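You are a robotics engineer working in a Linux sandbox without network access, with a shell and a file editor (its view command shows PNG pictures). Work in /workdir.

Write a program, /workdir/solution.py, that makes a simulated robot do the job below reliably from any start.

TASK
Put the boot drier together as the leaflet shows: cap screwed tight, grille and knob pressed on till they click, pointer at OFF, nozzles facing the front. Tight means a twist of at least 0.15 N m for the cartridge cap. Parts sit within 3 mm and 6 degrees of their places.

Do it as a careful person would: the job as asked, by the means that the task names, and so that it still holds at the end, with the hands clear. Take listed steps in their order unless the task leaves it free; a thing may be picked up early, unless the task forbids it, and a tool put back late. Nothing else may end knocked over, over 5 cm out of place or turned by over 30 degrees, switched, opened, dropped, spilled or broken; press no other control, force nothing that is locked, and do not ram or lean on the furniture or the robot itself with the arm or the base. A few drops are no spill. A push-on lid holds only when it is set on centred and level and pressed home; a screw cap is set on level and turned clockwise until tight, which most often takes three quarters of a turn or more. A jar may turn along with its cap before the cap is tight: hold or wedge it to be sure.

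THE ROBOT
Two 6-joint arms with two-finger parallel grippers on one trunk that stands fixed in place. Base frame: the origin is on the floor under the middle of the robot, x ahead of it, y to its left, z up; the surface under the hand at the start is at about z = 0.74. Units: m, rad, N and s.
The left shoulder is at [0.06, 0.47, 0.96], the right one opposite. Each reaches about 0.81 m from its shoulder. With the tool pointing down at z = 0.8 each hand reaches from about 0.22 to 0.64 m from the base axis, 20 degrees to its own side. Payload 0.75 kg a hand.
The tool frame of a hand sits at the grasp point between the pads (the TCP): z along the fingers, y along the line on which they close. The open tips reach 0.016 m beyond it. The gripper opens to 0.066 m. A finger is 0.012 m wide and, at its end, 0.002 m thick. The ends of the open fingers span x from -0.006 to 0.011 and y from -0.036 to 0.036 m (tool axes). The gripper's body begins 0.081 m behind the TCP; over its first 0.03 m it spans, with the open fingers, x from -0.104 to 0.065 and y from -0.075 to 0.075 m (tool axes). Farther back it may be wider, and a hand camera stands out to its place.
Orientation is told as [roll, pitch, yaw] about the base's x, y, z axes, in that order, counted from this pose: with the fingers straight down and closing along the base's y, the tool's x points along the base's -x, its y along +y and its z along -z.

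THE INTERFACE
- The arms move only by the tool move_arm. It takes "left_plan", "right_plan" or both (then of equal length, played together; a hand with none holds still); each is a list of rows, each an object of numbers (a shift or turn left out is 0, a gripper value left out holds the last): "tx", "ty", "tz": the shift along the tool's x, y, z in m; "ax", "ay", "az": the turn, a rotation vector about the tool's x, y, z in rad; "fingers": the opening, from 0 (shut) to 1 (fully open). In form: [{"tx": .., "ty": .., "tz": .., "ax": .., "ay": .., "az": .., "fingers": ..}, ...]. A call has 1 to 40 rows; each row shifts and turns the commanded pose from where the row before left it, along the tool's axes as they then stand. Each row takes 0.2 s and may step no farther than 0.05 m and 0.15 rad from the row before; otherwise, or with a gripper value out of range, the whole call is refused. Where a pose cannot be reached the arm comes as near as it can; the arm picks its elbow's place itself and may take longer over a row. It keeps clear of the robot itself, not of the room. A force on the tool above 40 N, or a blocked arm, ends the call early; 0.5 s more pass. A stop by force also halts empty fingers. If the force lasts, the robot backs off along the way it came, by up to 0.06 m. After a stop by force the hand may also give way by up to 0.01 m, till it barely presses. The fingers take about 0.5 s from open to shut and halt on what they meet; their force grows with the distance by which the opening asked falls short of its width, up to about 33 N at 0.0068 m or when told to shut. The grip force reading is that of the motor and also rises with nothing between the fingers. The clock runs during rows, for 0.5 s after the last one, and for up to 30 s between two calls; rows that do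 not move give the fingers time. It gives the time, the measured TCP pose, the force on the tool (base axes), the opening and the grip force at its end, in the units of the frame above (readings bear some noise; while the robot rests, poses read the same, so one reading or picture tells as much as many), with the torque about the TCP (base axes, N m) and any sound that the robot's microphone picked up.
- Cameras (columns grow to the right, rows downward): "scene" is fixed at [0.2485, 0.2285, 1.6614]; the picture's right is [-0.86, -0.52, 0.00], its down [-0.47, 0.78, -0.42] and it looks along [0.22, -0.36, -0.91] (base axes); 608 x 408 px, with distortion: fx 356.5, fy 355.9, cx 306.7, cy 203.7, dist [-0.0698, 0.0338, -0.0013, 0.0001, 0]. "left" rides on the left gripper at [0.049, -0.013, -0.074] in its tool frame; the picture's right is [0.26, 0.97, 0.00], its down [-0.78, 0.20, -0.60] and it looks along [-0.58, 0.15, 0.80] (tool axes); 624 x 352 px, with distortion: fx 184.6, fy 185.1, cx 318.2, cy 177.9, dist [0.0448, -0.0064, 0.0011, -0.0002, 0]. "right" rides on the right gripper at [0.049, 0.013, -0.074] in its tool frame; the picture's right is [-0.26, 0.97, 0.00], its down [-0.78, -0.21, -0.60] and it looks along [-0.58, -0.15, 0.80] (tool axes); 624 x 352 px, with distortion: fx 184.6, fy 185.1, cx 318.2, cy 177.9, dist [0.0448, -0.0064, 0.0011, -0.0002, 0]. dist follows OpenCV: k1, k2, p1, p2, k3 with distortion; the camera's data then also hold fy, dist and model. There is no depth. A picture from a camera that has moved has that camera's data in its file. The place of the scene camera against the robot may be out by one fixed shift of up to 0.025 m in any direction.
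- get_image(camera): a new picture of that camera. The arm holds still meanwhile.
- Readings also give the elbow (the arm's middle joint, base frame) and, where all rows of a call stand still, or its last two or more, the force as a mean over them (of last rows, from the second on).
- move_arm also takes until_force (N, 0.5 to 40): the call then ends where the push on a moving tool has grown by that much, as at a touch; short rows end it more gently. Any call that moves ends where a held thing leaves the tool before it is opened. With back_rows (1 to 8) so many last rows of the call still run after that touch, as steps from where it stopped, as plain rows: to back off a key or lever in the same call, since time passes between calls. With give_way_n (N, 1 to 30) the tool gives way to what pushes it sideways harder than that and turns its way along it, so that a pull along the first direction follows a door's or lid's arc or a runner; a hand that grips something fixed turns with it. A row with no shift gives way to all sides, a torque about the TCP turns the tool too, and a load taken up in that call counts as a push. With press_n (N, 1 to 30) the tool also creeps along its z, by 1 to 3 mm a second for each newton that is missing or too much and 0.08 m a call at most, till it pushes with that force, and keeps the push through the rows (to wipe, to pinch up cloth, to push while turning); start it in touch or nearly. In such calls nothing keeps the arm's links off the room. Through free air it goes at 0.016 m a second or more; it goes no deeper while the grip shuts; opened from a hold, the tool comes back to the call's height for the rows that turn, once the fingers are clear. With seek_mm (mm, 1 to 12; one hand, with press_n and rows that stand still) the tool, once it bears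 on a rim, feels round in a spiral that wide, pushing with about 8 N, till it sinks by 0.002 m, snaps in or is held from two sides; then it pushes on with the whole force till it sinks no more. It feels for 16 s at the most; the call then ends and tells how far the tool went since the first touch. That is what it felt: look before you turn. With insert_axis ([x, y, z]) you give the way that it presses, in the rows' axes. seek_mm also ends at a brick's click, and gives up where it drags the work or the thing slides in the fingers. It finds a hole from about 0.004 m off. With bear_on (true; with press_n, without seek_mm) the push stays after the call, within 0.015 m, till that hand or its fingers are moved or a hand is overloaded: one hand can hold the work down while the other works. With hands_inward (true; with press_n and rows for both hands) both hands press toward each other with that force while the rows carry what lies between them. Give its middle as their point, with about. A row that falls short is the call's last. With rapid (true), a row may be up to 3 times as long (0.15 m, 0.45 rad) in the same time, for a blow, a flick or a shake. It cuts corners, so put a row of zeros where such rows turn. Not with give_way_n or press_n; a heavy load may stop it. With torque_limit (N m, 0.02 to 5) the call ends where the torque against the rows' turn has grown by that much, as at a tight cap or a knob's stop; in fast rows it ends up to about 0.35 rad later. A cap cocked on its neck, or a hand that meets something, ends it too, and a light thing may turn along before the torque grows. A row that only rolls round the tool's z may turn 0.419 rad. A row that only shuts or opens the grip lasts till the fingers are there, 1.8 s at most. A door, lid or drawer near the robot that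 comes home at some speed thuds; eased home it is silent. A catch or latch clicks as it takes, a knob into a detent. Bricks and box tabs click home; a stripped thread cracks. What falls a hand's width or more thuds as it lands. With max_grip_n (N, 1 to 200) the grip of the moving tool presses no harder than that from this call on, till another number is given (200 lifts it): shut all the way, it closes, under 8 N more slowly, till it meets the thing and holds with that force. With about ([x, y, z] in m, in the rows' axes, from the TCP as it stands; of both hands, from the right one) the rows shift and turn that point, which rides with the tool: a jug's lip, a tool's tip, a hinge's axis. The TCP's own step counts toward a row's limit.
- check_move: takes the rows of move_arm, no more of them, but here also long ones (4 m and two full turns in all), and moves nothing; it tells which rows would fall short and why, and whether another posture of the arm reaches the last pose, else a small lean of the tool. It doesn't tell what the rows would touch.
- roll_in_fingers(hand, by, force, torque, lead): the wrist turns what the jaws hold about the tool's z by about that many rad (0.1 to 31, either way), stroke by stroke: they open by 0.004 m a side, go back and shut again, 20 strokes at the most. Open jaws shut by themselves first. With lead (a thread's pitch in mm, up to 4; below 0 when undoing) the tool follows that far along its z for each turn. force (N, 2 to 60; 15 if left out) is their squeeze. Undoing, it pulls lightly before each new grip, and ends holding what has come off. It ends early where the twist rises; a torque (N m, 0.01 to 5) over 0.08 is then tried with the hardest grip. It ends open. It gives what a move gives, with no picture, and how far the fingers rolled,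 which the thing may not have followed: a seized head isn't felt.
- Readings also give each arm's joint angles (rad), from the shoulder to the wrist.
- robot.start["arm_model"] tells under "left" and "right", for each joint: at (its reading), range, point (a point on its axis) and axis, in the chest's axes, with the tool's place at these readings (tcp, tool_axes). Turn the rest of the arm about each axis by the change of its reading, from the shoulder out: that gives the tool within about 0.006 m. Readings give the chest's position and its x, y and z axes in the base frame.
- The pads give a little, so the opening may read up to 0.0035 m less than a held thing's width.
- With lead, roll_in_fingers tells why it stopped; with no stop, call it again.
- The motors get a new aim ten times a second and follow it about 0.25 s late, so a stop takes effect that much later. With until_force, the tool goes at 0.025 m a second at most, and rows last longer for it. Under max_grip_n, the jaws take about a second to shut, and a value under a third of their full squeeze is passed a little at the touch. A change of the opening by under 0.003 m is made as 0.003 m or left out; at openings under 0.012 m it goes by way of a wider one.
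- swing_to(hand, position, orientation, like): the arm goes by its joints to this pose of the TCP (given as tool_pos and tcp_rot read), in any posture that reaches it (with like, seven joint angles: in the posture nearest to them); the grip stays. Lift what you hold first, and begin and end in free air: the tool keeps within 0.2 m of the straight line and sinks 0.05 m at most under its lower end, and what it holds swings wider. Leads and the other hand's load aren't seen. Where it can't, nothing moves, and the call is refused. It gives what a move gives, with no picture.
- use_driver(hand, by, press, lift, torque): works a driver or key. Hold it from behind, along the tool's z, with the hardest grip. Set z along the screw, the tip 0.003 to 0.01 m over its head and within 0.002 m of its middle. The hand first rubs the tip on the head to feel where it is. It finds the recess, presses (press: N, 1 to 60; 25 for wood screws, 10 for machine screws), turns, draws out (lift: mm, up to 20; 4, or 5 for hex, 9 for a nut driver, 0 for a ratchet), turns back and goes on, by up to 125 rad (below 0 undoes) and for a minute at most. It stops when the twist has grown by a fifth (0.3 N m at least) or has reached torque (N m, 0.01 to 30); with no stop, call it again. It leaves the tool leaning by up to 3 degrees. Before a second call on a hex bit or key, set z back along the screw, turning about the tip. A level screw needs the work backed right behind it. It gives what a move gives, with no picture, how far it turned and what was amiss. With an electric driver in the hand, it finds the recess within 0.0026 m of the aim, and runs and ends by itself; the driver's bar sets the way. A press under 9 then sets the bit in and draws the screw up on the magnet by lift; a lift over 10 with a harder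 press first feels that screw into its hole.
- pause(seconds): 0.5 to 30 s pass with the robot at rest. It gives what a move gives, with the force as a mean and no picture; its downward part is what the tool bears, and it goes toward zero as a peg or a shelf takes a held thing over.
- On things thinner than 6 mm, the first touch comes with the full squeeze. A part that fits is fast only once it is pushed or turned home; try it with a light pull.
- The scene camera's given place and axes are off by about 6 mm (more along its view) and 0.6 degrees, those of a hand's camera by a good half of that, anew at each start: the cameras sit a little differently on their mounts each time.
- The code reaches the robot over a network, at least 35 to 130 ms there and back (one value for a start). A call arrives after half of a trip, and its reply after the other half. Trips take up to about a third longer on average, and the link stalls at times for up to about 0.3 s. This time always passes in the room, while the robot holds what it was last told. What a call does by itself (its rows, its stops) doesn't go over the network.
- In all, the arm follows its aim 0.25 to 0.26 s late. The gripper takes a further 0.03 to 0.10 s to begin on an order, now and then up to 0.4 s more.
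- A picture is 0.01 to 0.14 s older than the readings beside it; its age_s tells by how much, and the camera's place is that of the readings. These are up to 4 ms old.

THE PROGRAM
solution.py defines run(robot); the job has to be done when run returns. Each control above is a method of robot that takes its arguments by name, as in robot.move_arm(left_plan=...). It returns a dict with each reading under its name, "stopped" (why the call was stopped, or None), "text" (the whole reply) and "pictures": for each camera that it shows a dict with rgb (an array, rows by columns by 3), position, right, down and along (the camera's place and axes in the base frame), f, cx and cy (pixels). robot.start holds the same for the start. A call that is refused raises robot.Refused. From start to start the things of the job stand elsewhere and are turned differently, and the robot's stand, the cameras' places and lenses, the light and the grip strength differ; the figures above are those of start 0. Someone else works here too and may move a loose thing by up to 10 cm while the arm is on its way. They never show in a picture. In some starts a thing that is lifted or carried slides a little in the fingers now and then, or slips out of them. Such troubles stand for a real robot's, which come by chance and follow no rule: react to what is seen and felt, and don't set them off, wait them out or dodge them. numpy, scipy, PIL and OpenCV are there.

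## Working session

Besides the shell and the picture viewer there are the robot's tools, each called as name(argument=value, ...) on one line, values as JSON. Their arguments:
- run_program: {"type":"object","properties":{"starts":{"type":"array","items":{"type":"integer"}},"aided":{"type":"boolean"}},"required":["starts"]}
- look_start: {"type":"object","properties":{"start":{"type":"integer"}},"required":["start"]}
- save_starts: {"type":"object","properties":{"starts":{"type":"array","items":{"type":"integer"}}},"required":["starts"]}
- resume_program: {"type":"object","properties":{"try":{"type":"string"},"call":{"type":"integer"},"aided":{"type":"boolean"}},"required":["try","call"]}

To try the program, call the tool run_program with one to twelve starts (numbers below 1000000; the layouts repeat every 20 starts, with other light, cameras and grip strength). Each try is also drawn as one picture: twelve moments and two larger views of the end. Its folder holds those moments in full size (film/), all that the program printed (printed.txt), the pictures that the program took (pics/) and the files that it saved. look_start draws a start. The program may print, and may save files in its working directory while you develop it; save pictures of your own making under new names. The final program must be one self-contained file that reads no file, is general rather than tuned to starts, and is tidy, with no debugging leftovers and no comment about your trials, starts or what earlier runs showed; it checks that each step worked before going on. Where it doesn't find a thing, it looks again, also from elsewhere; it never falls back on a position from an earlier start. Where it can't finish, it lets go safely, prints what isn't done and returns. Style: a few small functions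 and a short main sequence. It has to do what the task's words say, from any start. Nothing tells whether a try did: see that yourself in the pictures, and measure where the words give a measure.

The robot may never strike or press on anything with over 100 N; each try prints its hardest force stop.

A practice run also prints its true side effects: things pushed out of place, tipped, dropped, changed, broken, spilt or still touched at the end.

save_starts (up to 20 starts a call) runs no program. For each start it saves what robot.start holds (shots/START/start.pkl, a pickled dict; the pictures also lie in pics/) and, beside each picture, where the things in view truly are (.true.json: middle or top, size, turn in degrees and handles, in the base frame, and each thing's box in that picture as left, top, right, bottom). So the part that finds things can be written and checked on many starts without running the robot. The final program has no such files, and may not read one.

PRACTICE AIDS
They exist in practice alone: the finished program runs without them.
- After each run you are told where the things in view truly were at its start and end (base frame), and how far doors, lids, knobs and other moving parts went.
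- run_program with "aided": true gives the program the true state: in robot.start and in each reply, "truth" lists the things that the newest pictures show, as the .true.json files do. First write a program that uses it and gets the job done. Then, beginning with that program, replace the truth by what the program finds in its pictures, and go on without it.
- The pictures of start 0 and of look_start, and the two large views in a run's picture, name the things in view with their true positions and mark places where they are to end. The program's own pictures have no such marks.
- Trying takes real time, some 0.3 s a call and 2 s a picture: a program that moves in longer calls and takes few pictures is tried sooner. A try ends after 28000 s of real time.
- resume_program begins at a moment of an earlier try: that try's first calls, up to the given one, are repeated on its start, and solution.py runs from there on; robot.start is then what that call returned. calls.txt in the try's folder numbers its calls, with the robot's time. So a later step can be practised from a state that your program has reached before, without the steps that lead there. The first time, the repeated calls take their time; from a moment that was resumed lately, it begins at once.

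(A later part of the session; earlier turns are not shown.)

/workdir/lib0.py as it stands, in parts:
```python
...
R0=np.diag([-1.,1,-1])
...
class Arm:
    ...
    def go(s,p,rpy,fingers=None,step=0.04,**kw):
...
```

run_program(starts=[0], aided=true)

```text
start 0: the program ran to its end; ended at 18 s after 19 calls; force stops 0; side effects: none; picture: runs/003_start0/film.png
truly, at the start (base frame, m): boot drier base middle [0.446, -0.02, 0.775], turned -89.0 degrees; pleated air filter middle [0.321, 0.188, 0.75], turned -82.0 degrees; scent cartridge middle [0.594, 0.187, 0.765], turned -43.0 degrees; drip catcher middle [0.43, -0.224, 0.749], turned -165.0 degrees; air duct middle [0.399, 0.251, 0.819], turned -130.0 degrees; shoe nozzle middle [0.507, 0.172, 0.774], turned -148.0 degrees; air duct middle [0.556, -0.335, 0.819], turned -178.0 degrees; shoe nozzle middle [0.519, -0.211, 0.774], turned -92.0 degrees; duct brace middle [0.587, -0.104, 0.747], turned -94.0 degrees; filter grille middle [0.418, 0.17, 0.747], turned -90.0 degrees; cartridge cap middle [0.577, 0.133, 0.753], turned -90.0 degrees; timer knob middle [0.338, -0.263, 0.75], turned -142.0 degrees; red polish tin middle [0.335, -0.415, 0.748], turned -90.0 degrees; suede brush middle [0.418, -0.415, 0.749], turned -90.0 degrees; spare laces middle [0.495, -0.415, 0.748], turned -90.0 degrees; green lace strap middle [0.345, 0.337, 0.757], turned -90.0 degrees
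truly, at the end (base frame, m): boot drier base middle [0.446, -0.02, 0.775], turned -89.0 degrees; pleated air filter middle [0.321, 0.188, 0.75], turned -82.0 degrees; scent cartridge middle [0.594, 0.187, 0.765], turned -43.0 degrees; drip catcher middle [0.43, -0.224, 0.749], turned -165.0 degrees; air duct middle [0.399, 0.251, 0.819], turned -130.0 degrees; shoe nozzle middle [0.507, 0.172, 0.774], turned -148.0 degrees; air duct middle [0.556, -0.335, 0.819], turned -178.0 degrees; shoe nozzle middle [0.519, -0.211, 0.774], turned -92.0 degrees; duct brace middle [0.587, -0.104, 0.747], turned -94.0 degrees; filter grille middle [0.418, 0.17, 0.747], turned -90.0 degrees; cartridge cap middle [0.577, 0.133, 0.753], turned -90.0 degrees; timer knob middle [0.338, -0.263, 0.75], turned -142.0 degrees; green lace strap middle [0.345, 0.337, 0.757], turned -90.0 degrees; white lace strap middle [0.385, 0.337, 0.757], turned -90.0 degrees; brown box inner wall middle [0.313, -0.63, 0.741], turned to 0.0 degrees (shut 90.0, open 0.0); brown box wall top middle [0.338, -0.63, 0.741], turned to -0.0 degrees (shut 90.0, open 0.0)
truly, parts that move: tongue of the washed left trainer turns from 0 (shut) to 50 (open) degrees: -0 at the start, -0 to -0 on the way, -0 at the end; brown box left back ear turns from 90 (shut) to 0 (open) degrees: 0 at the start, 0 to 0 on the way, 0 at the end; brown box inner wall turns from 90 (shut) to 0 (open) degrees: 0 at the start, 0 to 0 on the way, 0 at the end; brown box wall top turns from 90 (shut) to 0 (open) degrees: -0 at the start, -0 to -0 on the way, -0 at the end
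_rot: [0.0, 0.016, -0.003]
left_wrist_force: [8.7, -5.4, 5.1]
left_torque: [0.15, 0.22, 0.02]
left_opening: 0.066
left_finger_force: 0.0
left_joint angles: [0.463, -0.284, 0.0, 1.918, 0.007, 1.522, 0.457]
left_elbow: [0.0359, 0.4821, 1.2651]
right_tool_pos: [0.3397, -0.2449, 1.0689]
right_tcp_rot: [-0.009, 0.009, 0.002]
right_wrist_force: [-0.3, -1.6, -0.6]
right_torque: [0.06, -0.04, 0.0]
right_opening: 0.066
right_finger_force: 0.0
right_joint angles: [0.679, 0.007, 0.0, 1.534, 0.0, 1.613, 0.677]
right_elbow: [0.1082, -0.4311, 1.26]
left joints allow a turn about the tool's z of: [3.491, -2.618]
chest position: [-0.0, 0.0, 0.9601]
chest axes: [[1.0, 0.0, 0.0], [0.0, 1.0, 0.0], [0.0, 0.0, 1.0]]
dict_keys(['stopped', 'text', 't', 'left_tool_pos', 'left_tcp_rot', 'left_wrist_force', 'left_torque', 'left_opening', 'left_finger_force', 'left_joint angles', 'left_elbow', 'right_tool_pos', 'right_tcp_rot', 'right_wrist_force', 'right_torque', 'right_opening', 'right_finger_force', 'right_joint angles', 'right_elbow', "left joints allow a turn about the tool's z of", 'chest position', 'chest axes', 'truth', 'pictures'])
right cmd [ 0.598 -0.14   1.   ] [ 0.  -0.6  0. ] got [0.5927, -0.1395, 0.9993] [-0.003, -0.581, 0.007] F [-14.6, -11.0, -2.8] stop None t 4.2 pics []
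right cmd [ 0.598 -0.05   1.   ] [ 0.  -0.6  0. ] got [0.5974, -0.0913, 1.0059] [0.009, -0.604, -0.014] F [-3.8, -4.4, 0.9] stop None t 5.4 pics []
right cmd [0.598 0.05  1.   ] [ 0.  -0.6  0. ] got [0.5964, -0.0913, 1.0013] [-0.002, -0.596, -0.007] F [-3.7, -3.1, 1.4] stop None t 6.2 pics []
right cmd [0.598 0.14  1.   ] [ 0.  -0.6  0. ] got [0.5972, -0.0887, 0.9914] [-0.011, -0.59, 0.006] F [2.2, 0.4, -0.9] stop None t 7.1 pics []
right cmd [ 0.57 -0.14  0.93] [ 0.  -0.6  0. ] got [0.5672, -0.3641, 0.9187] [0.0, -0.576, 0.002] F [12.1, 4.9, -1.7] stop None t 9.6 pics []
right cmd [ 0.57 -0.05  0.93] [ 0.  -0.6  0. ] got [0.5667, -0.2797, 0.9308] [0.009, -0.602, -0.005] F [-10.7, -5.9, -1.0] stop None t 10.9 pics []
right cmd [0.57 0.05 0.93] [ 0.  -0.6  0. ] got [0.5671, -0.1795, 0.9318] [0.003, -0.6, 0.0] F [-10.6, -8.1, -1.7] stop None t 12.2 pics []
right cmd [0.57 0.14 0.93] [ 0.  -0.6  0. ] got [0.5676, -0.091, 0.9323] [-0.003, -0.604, 0.007] F [-12.4, -12.4, -1.8] stop None t 13.5 pics []
taken dict_keys(['stopped', 'text', 'taken', 'truth', 'pictures'])
right cmd [ 0.3  -0.35  1.05] [0. 0. 0.] got [0.2974, -0.5764, 1.0407] [0.028, 0.005, 0.004] F [-1.5, 1.6, -5.3] stop None t 17.4 pics []
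```

```bash
cd /workdir; ls runs/003_start0 runs/003_start0/pics runs/003_start0/film; cat runs/003_start0/calls.txt | cut -c1-200; head -c 1500 runs/003_start0/printed.txt
```

```text
runs/003_start0:
calls.txt
film
film.png
pics
printed.txt
solution.py

runs/003_start0/film:
00_0s.png
01_0s.png
02_5s.png
03_5s.png
04_11s.png
05_11s.png
06_17s.png
07_17s.png
08_18s.png
09_18s.png
10_18s.png
11_18s.png

runs/003_start0/pics:
000_left.json
000_left.png
000_right.json
000_right.png
000_scene.json
000_scene.png
003_right.json
003_right.png
006_right.json
006_right.png
008_right.json
008_right.png
010_right.json
010_right.png
012_right.json
012_right.png
015_right.json
015_right.png
017_right.json
017_right.png
019_right.json
019_right.png
022_scene.json
022_scene.png
1 2.0 s move_arm
2 4.2 s move_arm
3 4.3 s get_image
4 5.4 s move_arm
5 5.4 s get_image
6 6.2 s move_arm
7 6.3 s get_image
8 7.1 s move_arm
9 7.2 s get_image
10 9.6 s move_arm
11 9.7 s get_image
12 10.9 s move_arm
13 11.0 s get_image
14 12.2 s move_arm
15 12.3 s get_image
16 13.5 s move_arm
17 13.7 s get_image
18 17.4 s move_arm
19 17.5 s get_image
[{'name': 'boot drier base', 'centre': [0.446, -0.02, 0.775], 'size': [0.27, 0.16, 0.071], 'yaw': -89.0, 'tilt': 0, 'foot_top_z': [0.74, 0.811]}, {'name': 'pleated air filter', 'centre': [0.321, 0.188, 0.75], 'size': [0.056, 0.042, 0.02], 'yaw': -82.0, 'tilt': 0, 'foot_top_z': [0.74, 0.76]}, {'name': 'scent cartridge', 'centre': [0.594, 0.187, 0.765], 'size': [0.025, 0.025, 0.05], 'yaw': -43.0, 'tilt': 0, 'foot_top_z': [0.74, 0.79]}, {'name': 'drip catcher', 'centre': [0.43, -0.224, 0.749], 'size': [0.1, 0.05, 0.018], 'yaw': -165.0, 'tilt': 0, 'foot_top_z': [0.74, 0.758]}, {'name': 'air duct', 'centre': [0.399, 0.251, 0.819], 'size': [0.05, 0.036, 0.159], 'yaw': -130.0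, 'tilt': 0, 'foot_top_z': [0.74, 0.899]}, {'name': 'shoe nozzle', 'centre': [0.507, 0.172, 0.774], 'size': [0.05, 0.041, 0.069], 'yaw': -148.0, 'tilt': 0, 'foot_top_z': [0.74, 0.809]}, {'name': 'air duct', 'centre': [0.556, -0.335, 0.819], 'size': [0.05, 0.036, 0.159], 'yaw': -178.0, 'tilt': 0, 'foot_top_z': [0.74, 0.899]}, {'name': 'shoe nozzle', 'centre': [0.519, -0.211, 0.774], 'size': [0.05, 0.041, 0.069], 'yaw': -92.0, 'tilt': 0, 'foot_top_z': [0.74, 0.809]}, {'name': 'duct brace', 'centre': [0.587, -0.104, 0.747], 'size': [0.214, 0.04, 0.014], 'yaw': -94.0, 'tilt': 0, 'foot_top_z': [0.74, 0.754]}, {'name': 'filter grille', 'centre': [0.418, 0.17, 0.747], 'size': [0.065, 0.051, 0.015], 'yaw': -90.0, 'tilt': 0, 'foot_top_z': [0.74, 0.755]}, {'name': 'cartridge cap', 'centre': [0.577, 0.133, 0.753], 'size': 
```

View /workdir/runs/003_start0/film.png

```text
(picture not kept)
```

```bash
cd /workdir; python3 -c "
import cv2,numpy as np
ims=[cv2.rotate(cv2.imread(f'runs/003_start0/pics/{n}_right.png'),cv2.ROTATE_180) for n in ('006','019')]
cv2.imwrite('v/a.png',cv2.resize(np.vstack(ims),None,fx=2,fy=2,interpolation=cv2.INTER_CUBIC))
"
```

```text
(no output)
```

View /workdir/v/a.png

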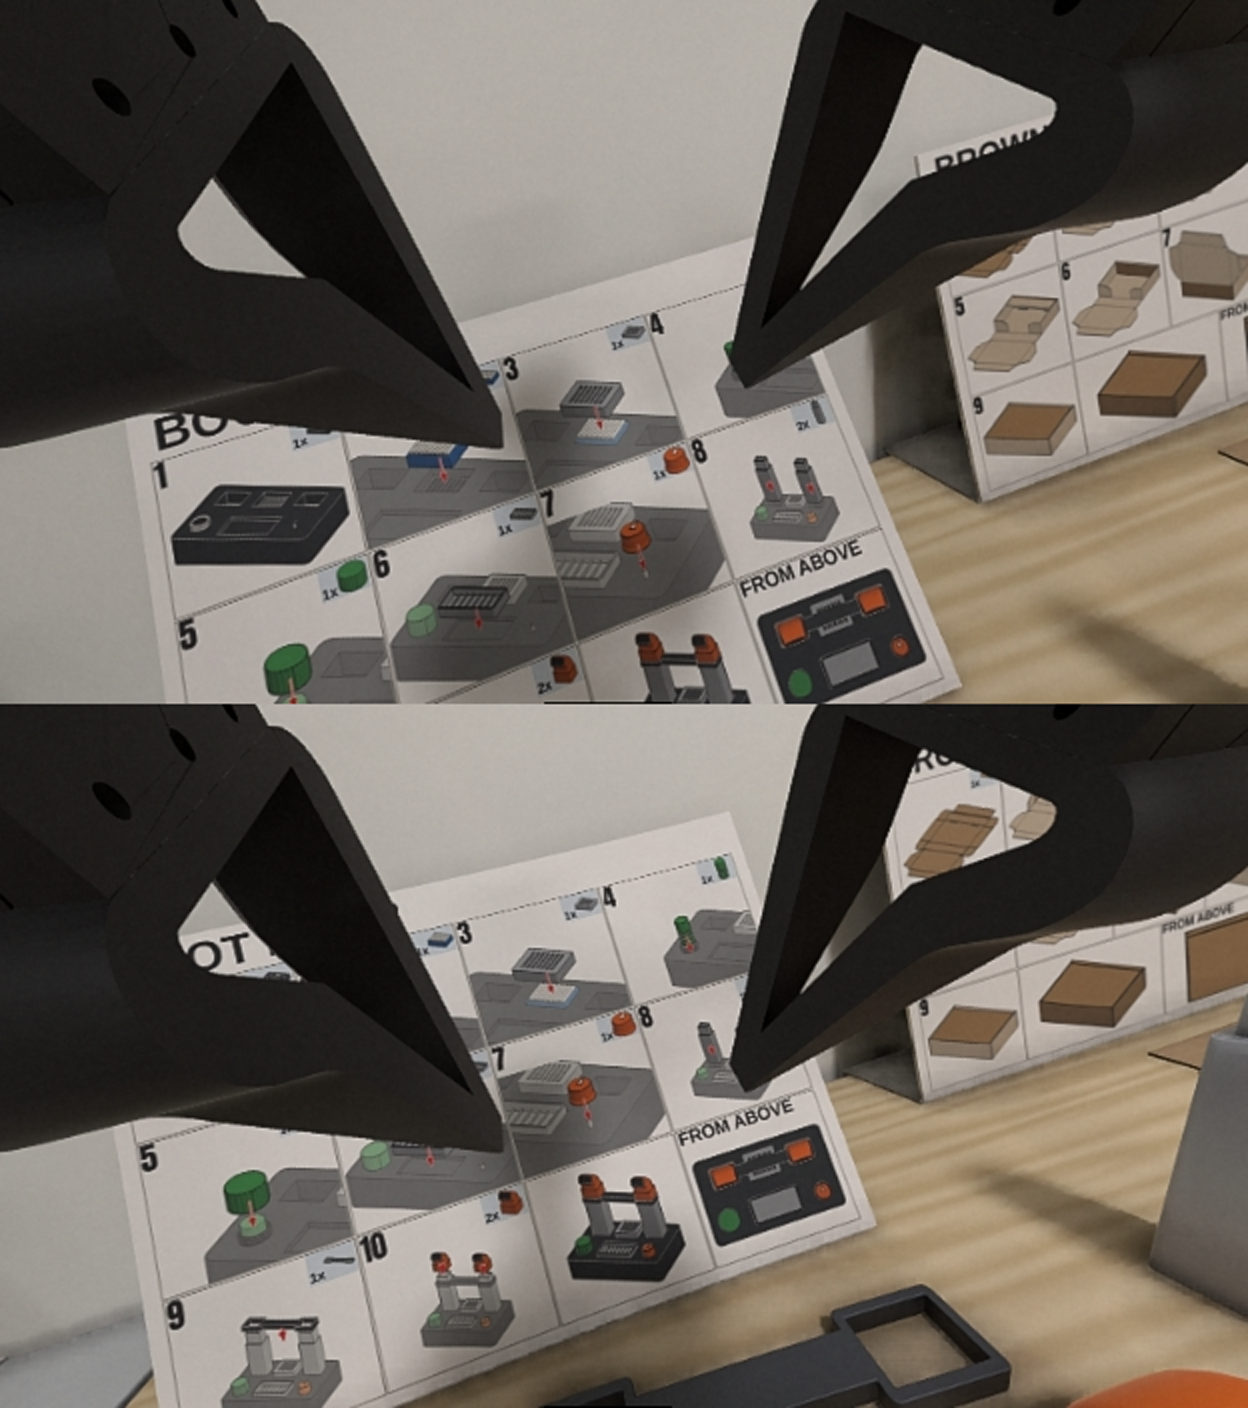

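```bash
cd /workdir; cat > kin.py <<'EOF'
import numpy as np
from scipy.spatial.transform import Rotation as Rot
def rotv(v): return Rot.from_rotvec(v).as_matrix()
class Kin:
    def __init__(s,m,chest):
        keep=[0,1,3,4,5,6]
        s.q0=np.array(m['at'])[keep];s.lim=np.array(m['range'])[keep]
        s.pt=np.array(m['point'])[keep]+chest;ax=np.array(m['axis'])[keep];s.ax=ax/np.linalg.norm(ax,axis=1)[:,None]
        s.tcp=np.array(m['tcp'])+chest;s.R=Rot.from_matrix(np.array(m['tool_axes']).T).as_matrix()
    def fk(s,q,frames=False):
        R=np.eye(3);t=np.zeros(3);P=[];A=[]
        for i in range(6):
            P.append(R@s.pt[i]+t);A.append(R@s.ax[i])
            Ri=rotv(s.ax[i]*(q[i]-s.q0[i]))
            t=R@(s.pt[i]-Ri@s.pt[i])+t;R=R@Ri
        if frames: return R@s.tcp+t,R@s.R,np.array(P),np.array(A)
        return R@s.tcp+t,R@s.R
EOF
python3 -c "
import pickle,numpy as np
from kin import *
np.set_printoptions(precision=4,suppress=True)
for i in (0,1,7):
  s=pickle.load(open(f'shots/{i}/start.pkl','rb'))
  for h in ('left','right'):
    k=Kin(s['arm_model'][h],np.array(s['chest position']))
    p,R,P,A=k.fk(np.array([0,0,np.pi/2,0,0,0]),True)
    print(i,h,p,R.ravel())
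    if i==0:print(P,A)
"
```

```text
0 left [0.6192 0.47   1.2603] [ 0.001 -0.     1.    -0.001  1.     0.    -1.    -0.001  0.001]
[[0.06   0.47   0.9121]
 [0.06   0.47   0.9601]
 [0.1195 0.47   1.2601]
 [0.3196 0.47   1.2601]
 [0.4195 0.47   1.2601]
 [0.5242 0.47   1.2602]] [[ 0.      0.     -1.    ]
 [ 0.0001  1.      0.    ]
 [ 0.0001  1.      0.    ]
 [-1.      0.     -0.0001]
 [ 0.0001  1.     -0.0001]
 [-1.      0.     -0.0001]]
0 right [ 0.6193 -0.47    1.2602] [ 0.0009  0.      1.      0.0007  1.     -0.     -1.      0.0007  0.0009]
[[ 0.06   -0.47    0.912 ]
 [ 0.06   -0.47    0.9601]
 [ 0.1196 -0.47    1.2601]
 [ 0.3196 -0.47    1.2601]
 [ 0.4195 -0.47    1.2601]
 [ 0.5242 -0.47    1.2601]] [[ 0.      0.      1.    ]
 [ 0.      1.      0.    ]
 [ 0.      1.      0.    ]
 [ 1.      0.     -0.    ]
 [ 0.      1.     -0.0001]
 [ 1.     -0.      0.0001]]
1 left [0.6194 0.4701 1.2601] [ 0.0007 -0.0001  1.     -0.0008  1.      0.0001 -1.     -0.0008  0.0007]
1 right [ 0.6194 -0.47    1.2601] [ 0.0006 -0.0001  1.      0.0008  1.      0.0001 -1.      0.0008  0.0006]
7 left [0.6193 0.4701 1.2601] [ 0.0008 -0.0001  1.     -0.0008  1.      0.0001 -1.     -0.0008  0.0008]
7 right [ 0.6194 -0.4699  1.2599] [ 0.0007 -0.      1.      0.0008  1.      0.     -1.      0.0008  0.0007]
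```

```bash
cd /workdir; cat >> lib0.py <<'EOF'
SH={'left':np.array([0.06,0.47,0.96]),'right':np.array([0.06,-0.47,0.96])}
def reach(hand,p,R): return np.linalg.norm(np.array(p)-0.2*R[:,2]-SH[hand])
def toolR(yaw,lean=0.,side=0.):
    return Rot.from_euler('ZYX',[yaw,-lean,side]).as_matrix()@R0
LOG=[]
def snap(robot,arm,tag=''):
    g=robot.get_image(camera=arm.hand)
    LOG.append(dict(tag=tag,hand=arm.hand,pic=g['pictures'][arm.hand],truth=g.get('truth'),read={k:v for k,v in arm.last.items() if k not in('pictures','truth','text')},cmd=(arm.p.copy(),arm.R.copy())))
def savelog(): pickle.dump(LOG,open('log.pkl','wb'))
EOF
cat > e2.py <<'EOF'
def run(robot):
    L=Arm(robot,'left');Rr=Arm(robot,'right')
    L.go([0.3,0.35,1.08],[0,0,0])
    def look(A,tgt,yaw,lean,dist,tag,off=(0,0)):
        R=toolR(yaw,lean)
        s=1 if A.hand=='right' else -1
        cam=np.array([0.049,0.013*s,-0.074])
        d=np.array([-0.25+off[0],-0.07*s+off[1],1.0]);d/=np.linalg.norm(d)
        p=np.array(tgt)-R@(cam+d*dist)
        if reach(A.hand,p,R)>0.59: print('skip',tag);return
        A.go(p,R);snap(robot,A,tag)
    for yaw,lean in ((0.8,0.2),(0.4,0.3),(0.0,0.4),(1.3,0.2)):
        for tg,d in (((0.446,-0.02,0.8),0.25),((0.41,-0.11,0.8),0.16),((0.48,-0.10,0.8),0.16),((0.48,-0.02,0.8),0.16),((0.41,-0.02,0.8),0.16)):
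            look(Rr,tg,yaw,lean,d,'base')
    for tg,nm in (((0.338,-0.263,0.75),'knob'),((0.43,-0.224,0.75),'tray')):
        for yaw,lean in ((0.8,0.0),(0.4,0.3),(0.0,0.2),(1.3,0.2)):
            look(Rr,tg,yaw,lean,0.17,nm)
    Rr.go([0.42,-0.18,0.95],[0,0,0.5])
    for yaw,lean in ((0.,0.2),(-0.6,0.3),(-1.3,0.0)):
        look(Rr,(0.519,-0.211,0.79),yaw,lean,0.18,'noz')
    Rr.go([0.45,-0.2,1.0],[0,0,0])
    for yaw,lean in ((0.,0.2),(-0.6,0.3),(0.6,0.3)):
        look(Rr,(0.556,-0.335,0.88),yaw,lean,0.17,'duct')
    Rr.go([0.3,-0.35,1.05],[0,0,0])
    L.go([0.35,0.1,1.05],[0,0,-0.5])
    for yaw,lean in ((-0.8,0.2),(-0.4,0.3),(0.0,0.4),(-1.3,0.2)):
        for tg,d in (((0.446,0.0,0.8),0.25),((0.41,0.08,0.8),0.16),((0.48,0.06,0.8),0.16),((0.48,-0.02,0.8),0.16),((0.41,-0.02,0.8),0.16)):
            look(L,tg,yaw,lean,d,'base')
    for tg,nm in (((0.321,0.16,0.76),'filter'),((0.418,0.15,0.76),'grille'),((0.507,0.15,0.79),'noz'),((0.577,0.133,0.77),'cap')):
        for yaw,lean in ((0.0,0.25),(0.3,0.1),(-0.2,0.4)):
            look(L,tg,yaw,lean,0.18,nm)
    L.go([0.4,0.1,1.05],[0,0,0])
    savelog()
EOF
cat lib0.py e2.py > solution.py
```

```text
(no output)
```

run_program(starts=[0], aided=true)

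```text
start 0: the program ran to its end; ended at 105 s after 128 calls; force stops 0; side effects: none; picture: runs/004_start0/film.png
truly, at the start (base frame, m): boot drier base middle [0.446, -0.02, 0.775], turned -89.0 degrees; pleated air filter middle [0.321, 0.188, 0.75], turned -82.0 degrees; scent cartridge middle [0.594, 0.187, 0.765], turned -43.0 degrees; drip catcher middle [0.43, -0.224, 0.749], turned -165.0 degrees; air duct middle [0.399, 0.251, 0.819], turned -130.0 degrees; shoe nozzle middle [0.507, 0.172, 0.774], turned -148.0 degrees; air duct middle [0.556, -0.335, 0.819], turned -178.0 degrees; shoe nozzle middle [0.519, -0.211, 0.774], turned -92.0 degrees; duct brace middle [0.587, -0.104, 0.747], turned -94.0 degrees; filter grille middle [0.418, 0.17, 0.747], turned -90.0 degrees; cartridge cap middle [0.577, 0.133, 0.753], turned -90.0 degrees; timer knob middle [0.338, -0.263, 0.75], turned -142.0 degrees; red polish tin middle [0.335, -0.415, 0.748], turned -90.0 degrees; suede brush middle [0.418, -0.415, 0.749], turned -90.0 degrees; spare laces middle [0.495, -0.415, 0.748], turned -90.0 degrees; green lace strap middle [0.345, 0.337, 0.757], turned -90.0 degrees
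truly, at the end (base frame, m): boot drier base middle [0.446, -0.02, 0.775], turned -89.0 degrees; pleated air filter middle [0.321, 0.188, 0.75], turned -82.0 degrees; scent cartridge middle [0.594, 0.187, 0.765], turned -43.0 degrees; drip catcher middle [0.43, -0.224, 0.749], turned -165.0 degrees; air duct middle [0.399, 0.251, 0.819], turned -130.0 degrees; shoe nozzle middle [0.507, 0.172, 0.774], turned -148.0 degrees; air duct middle [0.556, -0.335, 0.819], turned -178.0 degrees; shoe nozzle middle [0.519, -0.211, 0.774], turned -92.0 degrees; duct brace middle [0.587, -0.104, 0.747], turned -94.0 degrees; filter grille middle [0.418, 0.17, 0.747], turned -90.0 degrees; cartridge cap middle [0.577, 0.133, 0.753], turned -90.0 degrees; timer knob middle [0.338, -0.263, 0.75], turned -142.0 degrees; red polish tin middle [0.335, -0.415, 0.748], turned -90.0 degrees; suede brush middle [0.418, -0.415, 0.749], turned -90.0 degrees; brown box left front ear middle [0.361, -0.517, 0.741], turned to -0.0 degrees (shut 90.0, open 0.0); spare laces middle [0.495, -0.415, 0.748], turned -90.0 degrees
truly, parts that move: tongue of the washed left trainer turns from 0 (shut) to 50 (open) degrees: -0 at the start, -0 to -0 on the way, -0 at the end; brown box left front ear turns from 90 (shut) to 0 (open) degrees: -0 at the start, -0 to -0 on the way, -0 at the end; brown box left back ear turns from 90 (shut) to 0 (open) degrees: 0 at the start, 0 to 0 on the way, 0 at the end
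.  -0.4  0. ] got [0.3906, -0.017, 0.8824] [-0.009, -0.4, -0.002] F [-8.5, 17.5, -0.6] stop None t 80.0 pics []
left cmd [0.4303 0.042  0.9623] [ 0.  -0.2 -1.3] got [0.4289, 0.0416, 0.9571] [-0.005, -0.192, -1.302] F [-3.2, 1.7, -1.9] stop None t 83.0 pics []
left cmd [0.4105 0.0863 0.8813] [ 0.  -0.2 -1.3] got [0.4102, 0.0855, 0.8678] [-0.016, -0.176, -1.302] F [12.5, -11.5, -1.7] stop None t 84.3 pics []
left cmd [0.4805 0.0663 0.8813] [ 0.  -0.2 -1.3] got [0.4783, 0.0673, 0.8845] [0.002, -0.206, -1.302] F [-13.9, 13.0, -1.6] stop None t 85.4 pics []
skip base
left cmd [ 0.4105 -0.0137  0.8813] [ 0.  -0.2 -1.3] got [0.411, -0.0124, 0.8847] [0.0, -0.208, -1.305] F [-13.8, 17.3, -1.6] stop None t 86.7 pics []
left cmd [0.3015 0.1608 0.8585] [ 0.   -0.25  0.  ] got [0.3016, 0.1597, 0.8524] [0.014, -0.239, -0.005] F [6.2, -8.9, -2.6] stop None t 89.6 pics []
left cmd [0.3164 0.1594 0.8603] [ 0.  -0.1  0.3] got [0.3147, 0.1589, 0.8642] [-0.009, -0.104, 0.291] F [-6.7, 8.9, 0.4] stop None t 90.8 pics []
left cmd [0.2878 0.1675 0.8544] [ 0.  -0.4 -0.2] got [0.2883, 0.1674, 0.8487] [0.014, -0.385, -0.199] F [6.3, -10.1, -4.3] stop None t 92.5 pics []
left cmd [0.3985 0.1508 0.8585] [ 0.   -0.25  0.  ] got [0.393, 0.1513, 0.8608] [-0.007, -0.259, -0.003] F [-7.5, 8.5, -0.5] stop None t 93.8 pics []
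left cmd [0.4134 0.1494 0.8603] [ 0.  -0.1  0.3] got [0.4103, 0.1486, 0.864] [-0.005, -0.103, 0.288] F [-9.4, 10.1, 0.4] stop None t 95.1 pics []
left cmd [0.3848 0.1575 0.8544] [ 0.  -0.4 -0.2] got [0.3842, 0.158, 0.8446] [0.009, -0.379, -0.19] F [8.0, -9.8, -4.3] stop None t 96.8 pics []
left cmd [0.4875 0.1508 0.8885] [ 0.   -0.25  0.  ] got [0.4831, 0.1518, 0.8915] [-0.005, -0.257, -0.007] F [-10.3, 8.5, -0.8] stop None t 98.1 pics []
left cmd [0.5024 0.1494 0.8903] [ 0.  -0.1  0.3] got [0.5003, 0.1485, 0.8927] [-0.006, -0.103, 0.29] F [-14.2, 11.3, -1.8] stop None t 99.4 pics []
left cmd [0.4738 0.1575 0.8844] [ 0.  -0.4 -0.2] got [0.4731, 0.1575, 0.8707] [0.009, -0.365, -0.19] F [12.0, -10.1, -2.3] stop None t 101.1 pics []
left cmd [0.5575 0.1338 0.8685] [ 0.   -0.25  0.  ] got [0.5551, 0.1351, 0.8697] [-0.005, -0.246, -0.003] F [-14.6, 11.7, -1.5] stop None t 102.3 pics []
skip cap
left cmd [0.5438 0.1405 0.8644] [ 0.  -0.4 -0.2] got [0.5418, 0.1427, 0.8446] [0.007, -0.361, -0.19] F [14.8, -10.6, -2.7] stop None t 103.4 pics []
left cmd [0.4  0.1  1.05] [0. 0. 0.] got [0.4019, 0.0993, 1.0409] [0.014, 0.007, -0.002] F [-7.6, 6.6, -6.4] stop None t 105.3 pics []
```

```bash
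cd /workdir; cat > sheet.py <<'EOF'
import cv2,numpy as np,pickle,sys
def sheet(ims,cols,path,scale=1.0,labels=None):
    out=[]
    for i,im in enumerate(ims):
        im=np.ascontiguousarray(im)
        if scale!=1: im=cv2.resize(im,None,fx=scale,fy=scale,interpolation=cv2.INTER_CUBIC if scale>1 else cv2.INTER_AREA)
        if labels is not None: cv2.putText(im,str(labels[i]),(5,18),0,0.6,(0,255,255),2)
        out.append(im)
    H=max(o.shape[0] for o in out);W=max(o.shape[1] for o in out)
    out=[cv2.copyMakeBorder(o,0,H-o.shape[0],0,W-o.shape[1],0) for o in out]
    while len(out)%cols: out.append(np.zeros_like(out[0]))
    cv2.imwrite(path,np.vstack([np.hstack(out[j:j+cols]) for j in range(0,len(out),cols)]))
def gam(rgb,g=0.6): return (255*(rgb[...,::-1]/255.)**g).astype(np.uint8)
EOF
python3 -c "
from sheet import *
L=pickle.load(open('runs/004_start0/log.pkl','rb'))
print([(i,l['hand'][0],l['tag']) for i,l in enumerate(L)])
idx=[0,1,2,3,4,6,10,11,15,33,34,36]
sheet([gam(L[i]['pic']['rgb'])[::-1,::-1] for i in idx],3,'v/a.png',1,idx)
"
```

```text
[(0, 'r', 'base'), (1, 'r', 'base'), (2, 'r', 'base'), (3, 'r', 'base'), (4, 'r', 'base'), (5, 'r', 'base'), (6, 'r', 'base'), (7, 'r', 'base'), (8, 'r', 'base'), (9, 'r', 'base'), (10, 'r', 'base'), (11, 'r', 'base'), (12, 'r', 'base'), (13, 'r', 'base'), (14, 'r', 'base'), (15, 'r', 'base'), (16, 'r', 'base'), (17, 'r', 'base'), (18, 'r', 'base'), (19, 'r', 'base'), (20, 'r', 'knob'), (21, 'r', 'knob'), (22, 'r', 'knob'), (23, 'r', 'knob'), (24, 'r', 'tray'), (25, 'r', 'tray'), (26, 'r', 'tray'), (27, 'r', 'tray'), (28, 'r', 'noz'), (29, 'r', 'noz'), (30, 'r', 'noz'), (31, 'r', 'duct'), (32, 'r', 'duct'), (33, 'r', 'duct'), (34, 'l', 'base'), (35, 'l', 'base'), (36, 'l', 'base'), (37, 'l', 'base'), (38, 'l', 'base'),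 (39, 'l', 'base'), (40, 'l', 'base'), (41, 'l', 'base'), (42, 'l', 'base'), (43, 'l', 'base'), (44, 'l', 'base'), (45, 'l', 'base'), (46, 'l', 'base'), (47, 'l', 'base'), (48, 'l', 'base'), (49, 'l', 'base'), (50, 'l', 'filter'), (51, 'l', 'filter'), (52, 'l', 'filter'), (53, 'l', 'grille'), (54, 'l', 'grille'), (55, 'l', 'grille'), (56, 'l', 'noz'), (57, 'l', 'noz'), (58, 'l', 'noz'), (59, 'l', 'cap'), (60, 'l', 'cap')]
```

View /workdir/v/a.png

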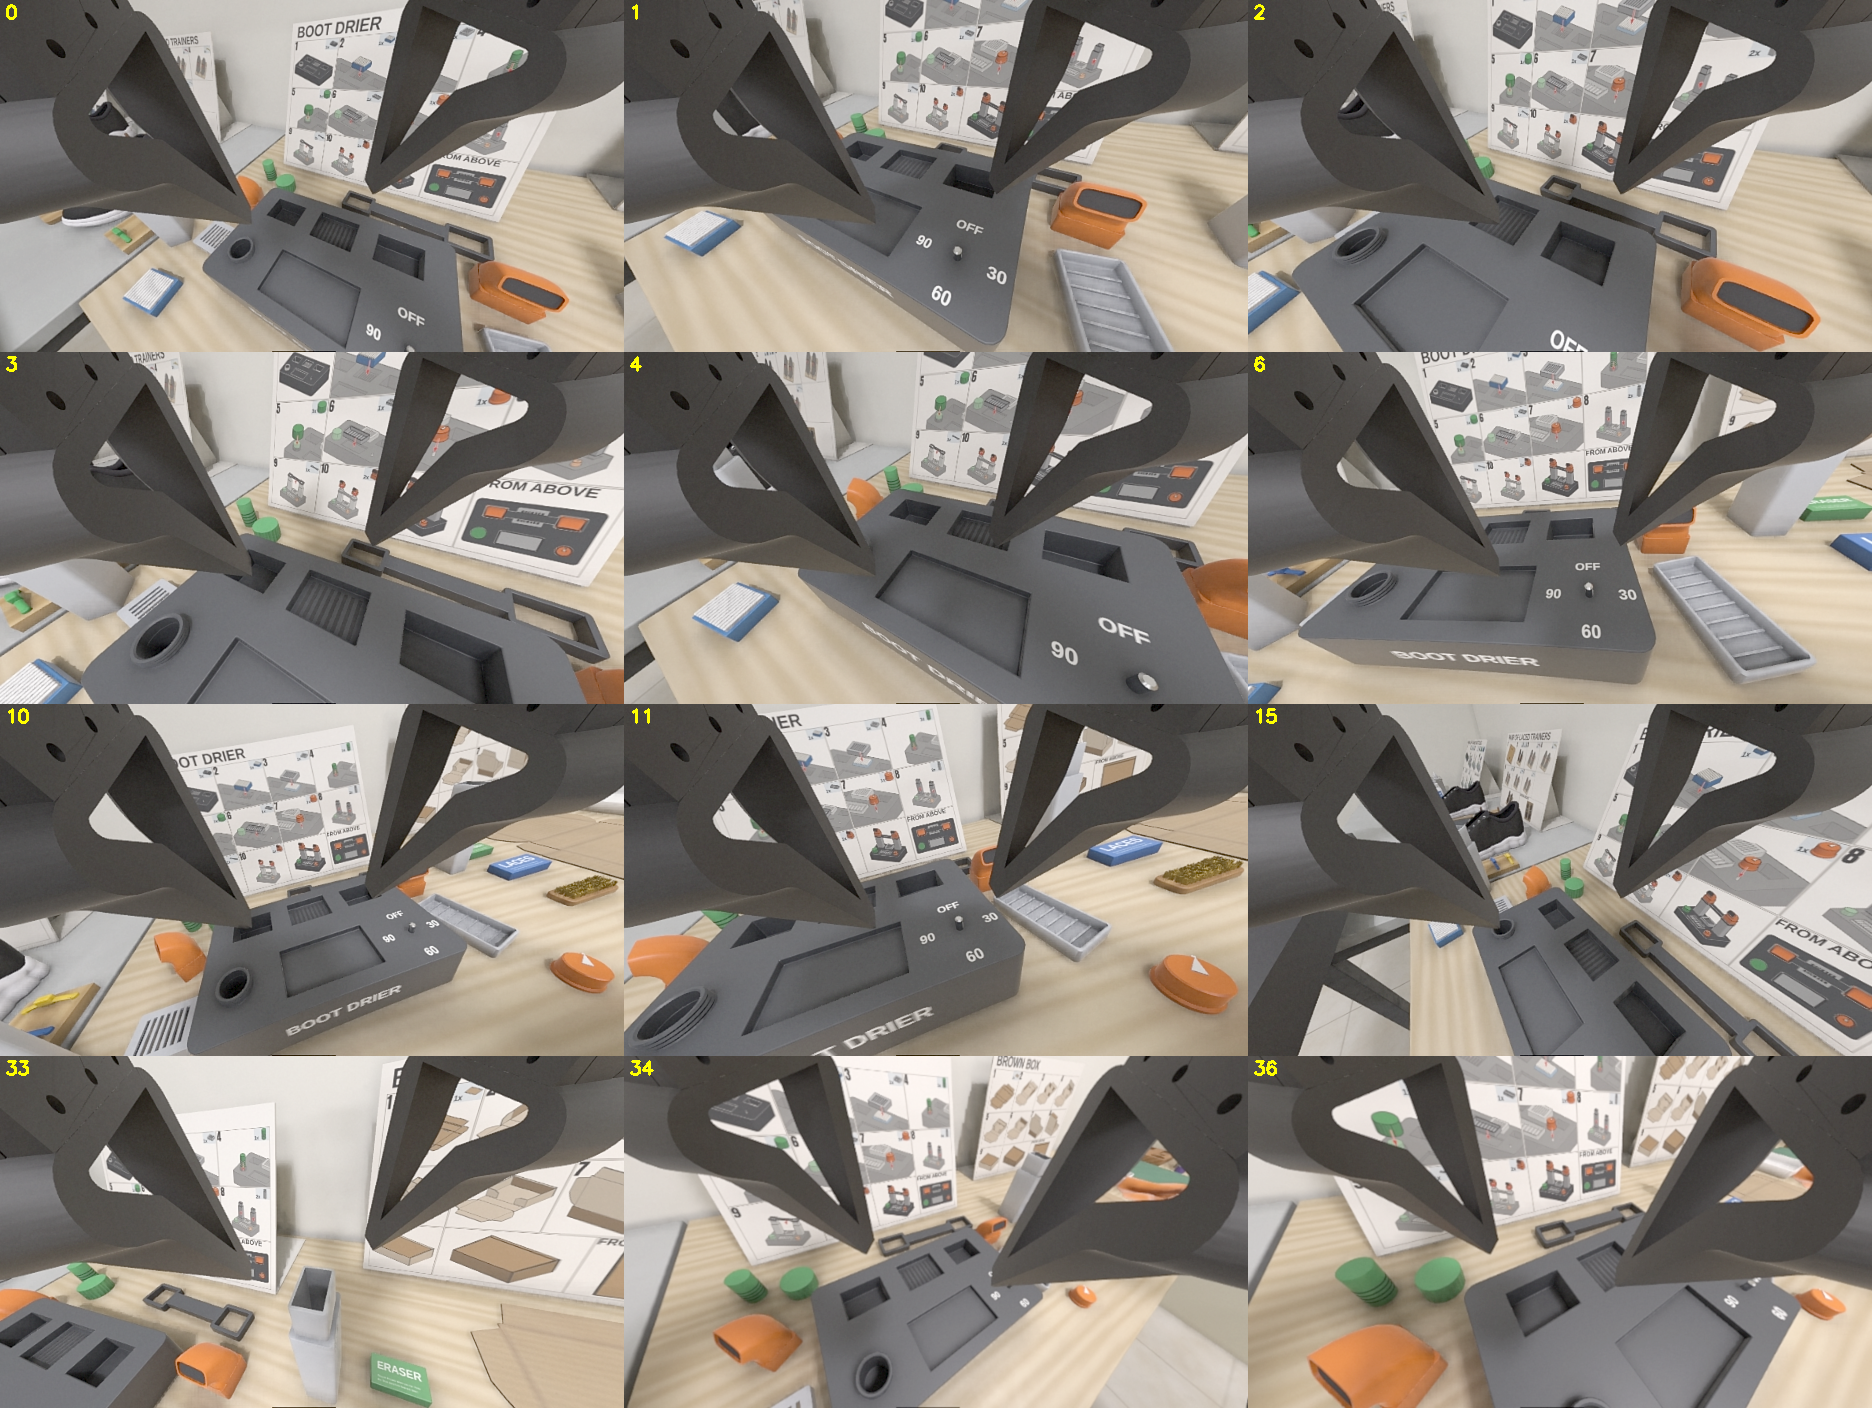

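```bash
cd /workdir; python3 -c "
from sheet import *
L=pickle.load(open('runs/004_start0/log.pkl','rb'))
idx=[20,21,24,25,28,29,30,31,32,50,51,53,54,56,57,58,59,60]
sheet([gam(L[i]['pic']['rgb'],0.8)[::-1,::-1][140:,160:460] for i in idx],4,'v/a.png',1.55,idx)
"
```

```text
(no output)
```

View /workdir/v/a.png

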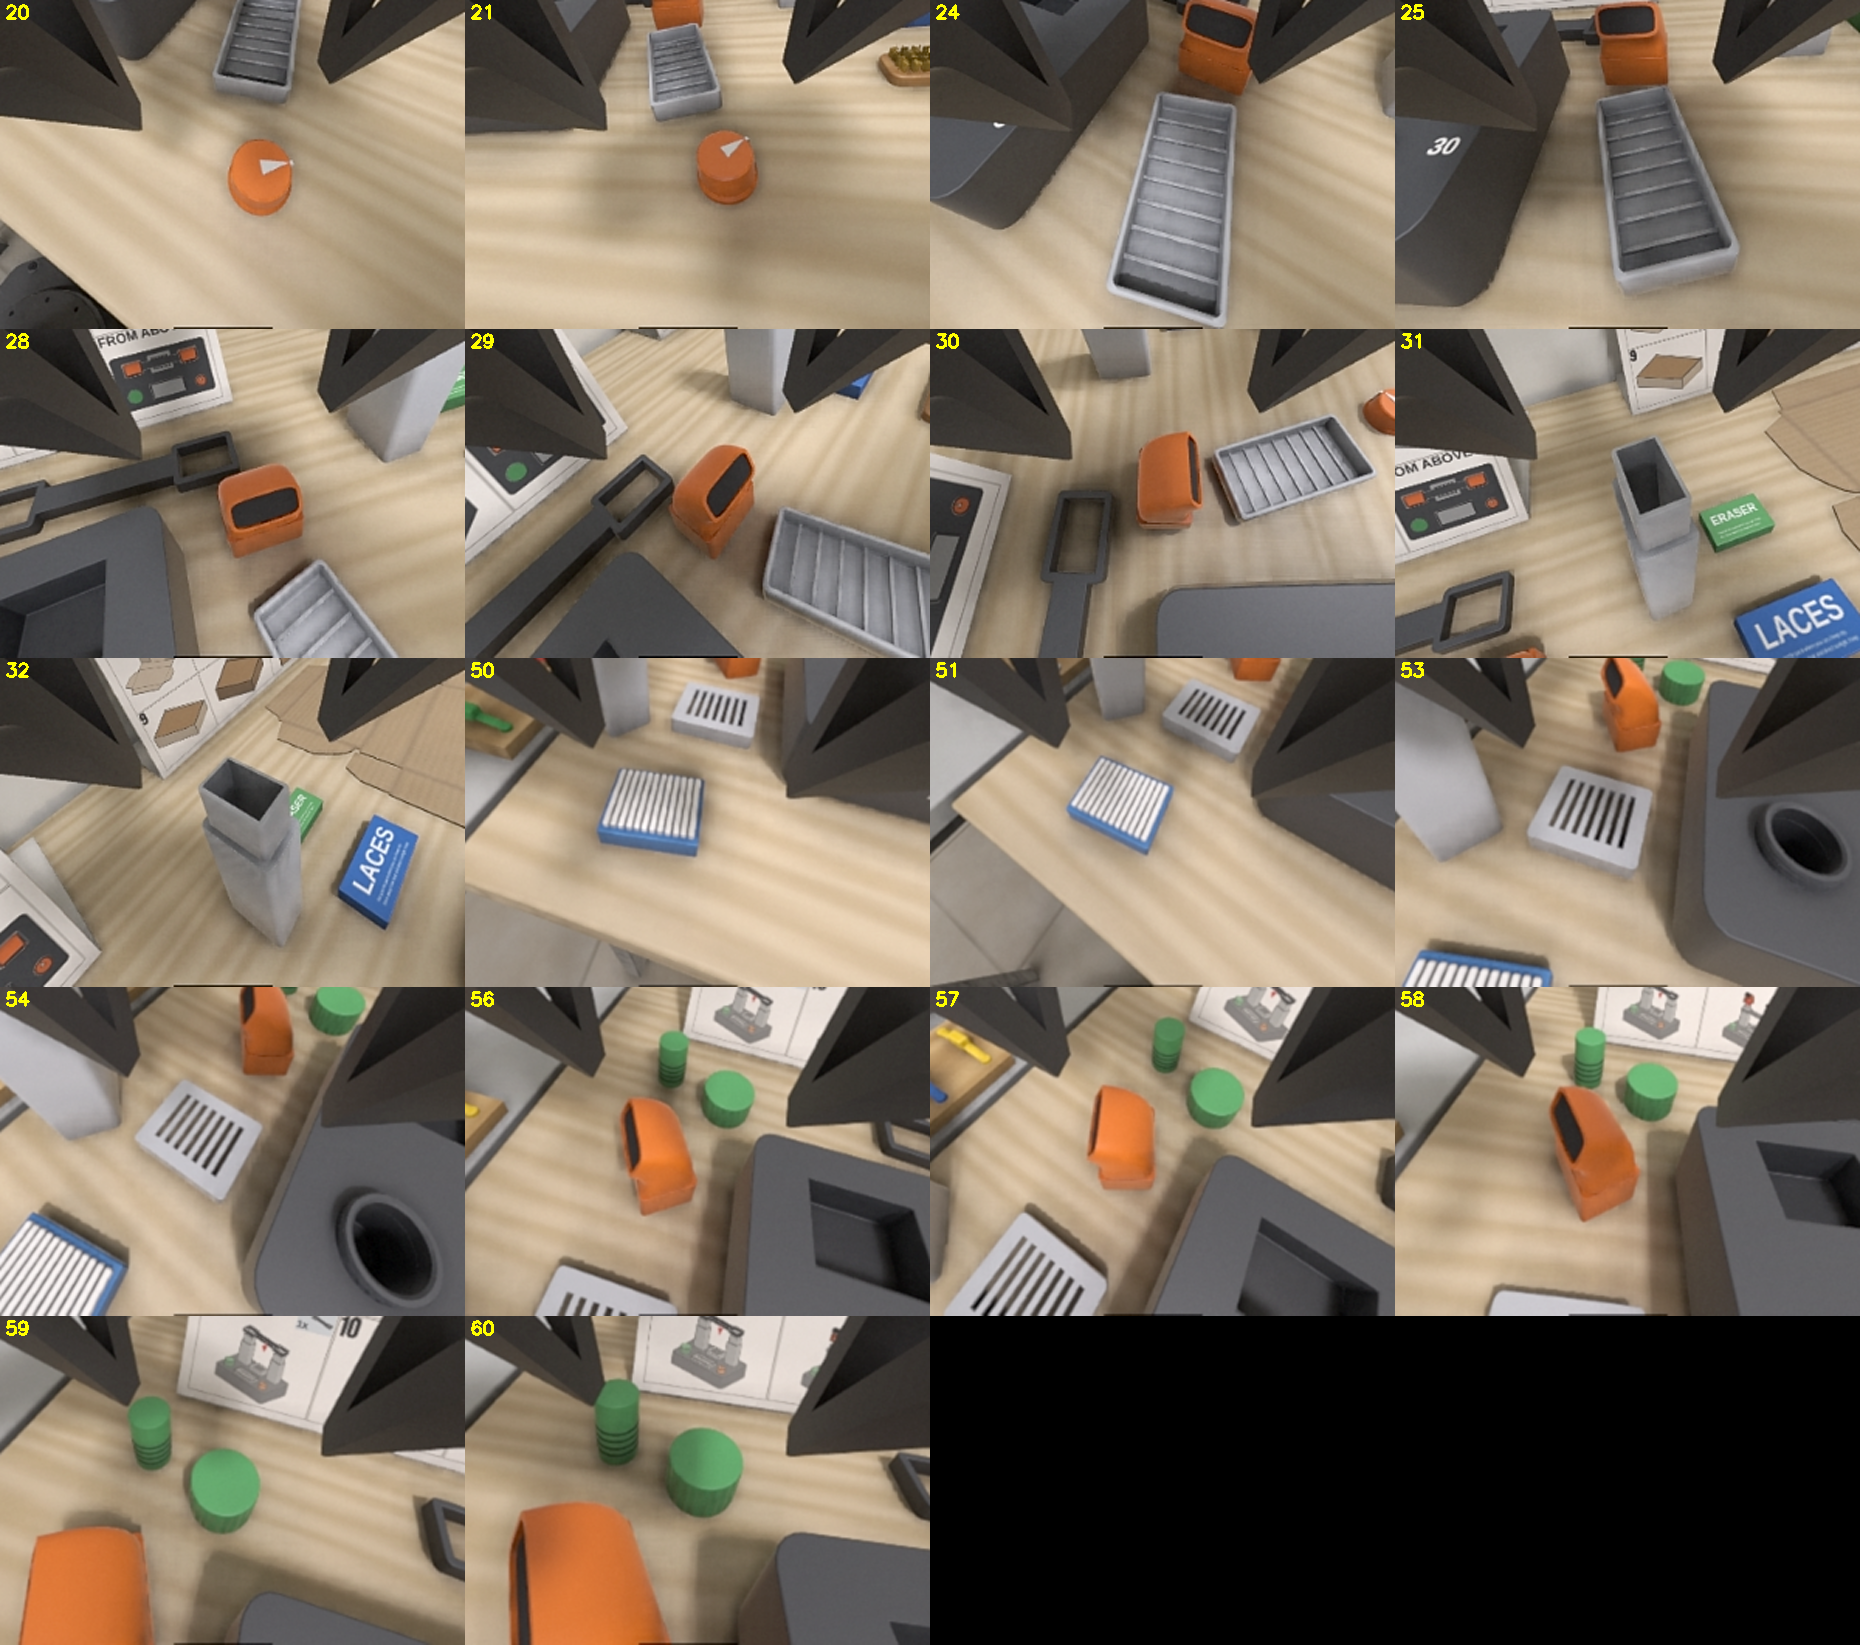

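```bash
cd /workdir; cat > geo.py <<'EOF'
import numpy as np, cv2, pickle
from scipy.spatial.transform import Rotation as Rot
np.set_printoptions(precision=4,suppress=True,linewidth=170)
def pose(p=(0,0,0),R=None):
    T=np.eye(4);T[:3,3]=p
    if R is not None:T[:3,:3]=R
    return T
def rz(a): return Rot.from_rotvec([0,0,a]).as_matrix()
def inv(T): return pose(-T[:3,:3].T@T[:3,3],T[:3,:3].T)
def app(T,P): return np.asarray(P)@T[:3,:3].T+T[:3,3]
def twist(x): return pose(x[:3],Rot.from_rotvec(x[3:]).as_matrix())
def untwist(T): return np.r_[T[:3,3],Rot.from_matrix(T[:3,:3]).as_rotvec()]
def camT(pic):
    return pose(pic['position'],Rot.from_matrix(np.array([pic['right'],pic['down'],pic['along']]).T).as_matrix())
def proj(pic,Pc):
    z=np.maximum(Pc[...,2],1e-4);x=Pc[...,0]/z;y=Pc[...,1]/z
    k1,k2,p1,p2,k3=pic['dist'];r2=np.minimum(x*x+y*y,4.5);g=1+k1*r2+k2*r2*r2
    return np.stack([pic['f']*(x*g+2*p1*x*y+p2*(r2+2*x*x))+pic['cx'],pic['fy']*(y*g+p1*(r2+2*y*y)+2*p2*x*y)+pic['cy']],-1)
def rays(pic,uv):
    K=np.array([[pic['f'],0,pic['cx']],[0,pic['fy'],pic['cy']],[0,0,1]])
    n=cv2.undistortPointsIter(np.asarray(uv,float).reshape(-1,1,2),K,np.array(pic['dist'],float),None,None,(3,30,1e-7)).reshape(-1,2)
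    return np.c_[n,np.ones(len(n))]
def rectify(pic,Tco,xr,yr,z,res):
    xs=np.arange(xr[0],xr[1],res);ys=np.arange(yr[1],yr[0],-res)
    X,Y=np.meshgrid(xs,ys);P=np.stack([X,Y,np.full_like(X,z)],-1)
    uv=proj(pic,app(Tco,P)).astype(np.float32)
    return cv2.remap(pic['rgb'],uv[...,0],uv[...,1],cv2.INTER_CUBIC)
def grid(im,xr,yr,res,step=0.02):
    im=np.ascontiguousarray(im)
    for x in np.arange(np.ceil(xr[0]/step)*step,xr[1],step):
        u=int(round((x-xr[0])/res));cv2.putText(im,f'{x*1000:.0f}',(u-8,im.shape[0]-4),0,0.35,(0,255,255),1)
        for y in np.arange(np.ceil(yr[0]/step)*step,yr[1],step):
            v=int(round((yr[1]-y)/res));cv2.circle(im,(u,v),1,(0,0,255),-1);cv2.putText(im,f'{y*1000:.0f}',(0,v+4),0,0.35,(0,255,255),1)
    return im
EOF
python3 -c "
from sheet import *;from geo import *
L=pickle.load(open('runs/004_start0/log.pkl','rb'))
B=pose([0.446,-0.02,0.74],rz(np.radians(-89)))
idx=[0,1,3,4,6,10,34,44]
xr,yr=(-0.16,0.16),(-0.1,0.1)
sheet([grid(gam(rectify(L[i]['pic'],inv(camT(L[i]['pic']))@B,xr,yr,0.058,0.0005)),xr,yr,0.0005) for i in idx],2,'v/a.png',1,idx)
"
```

```text
(no output)
```

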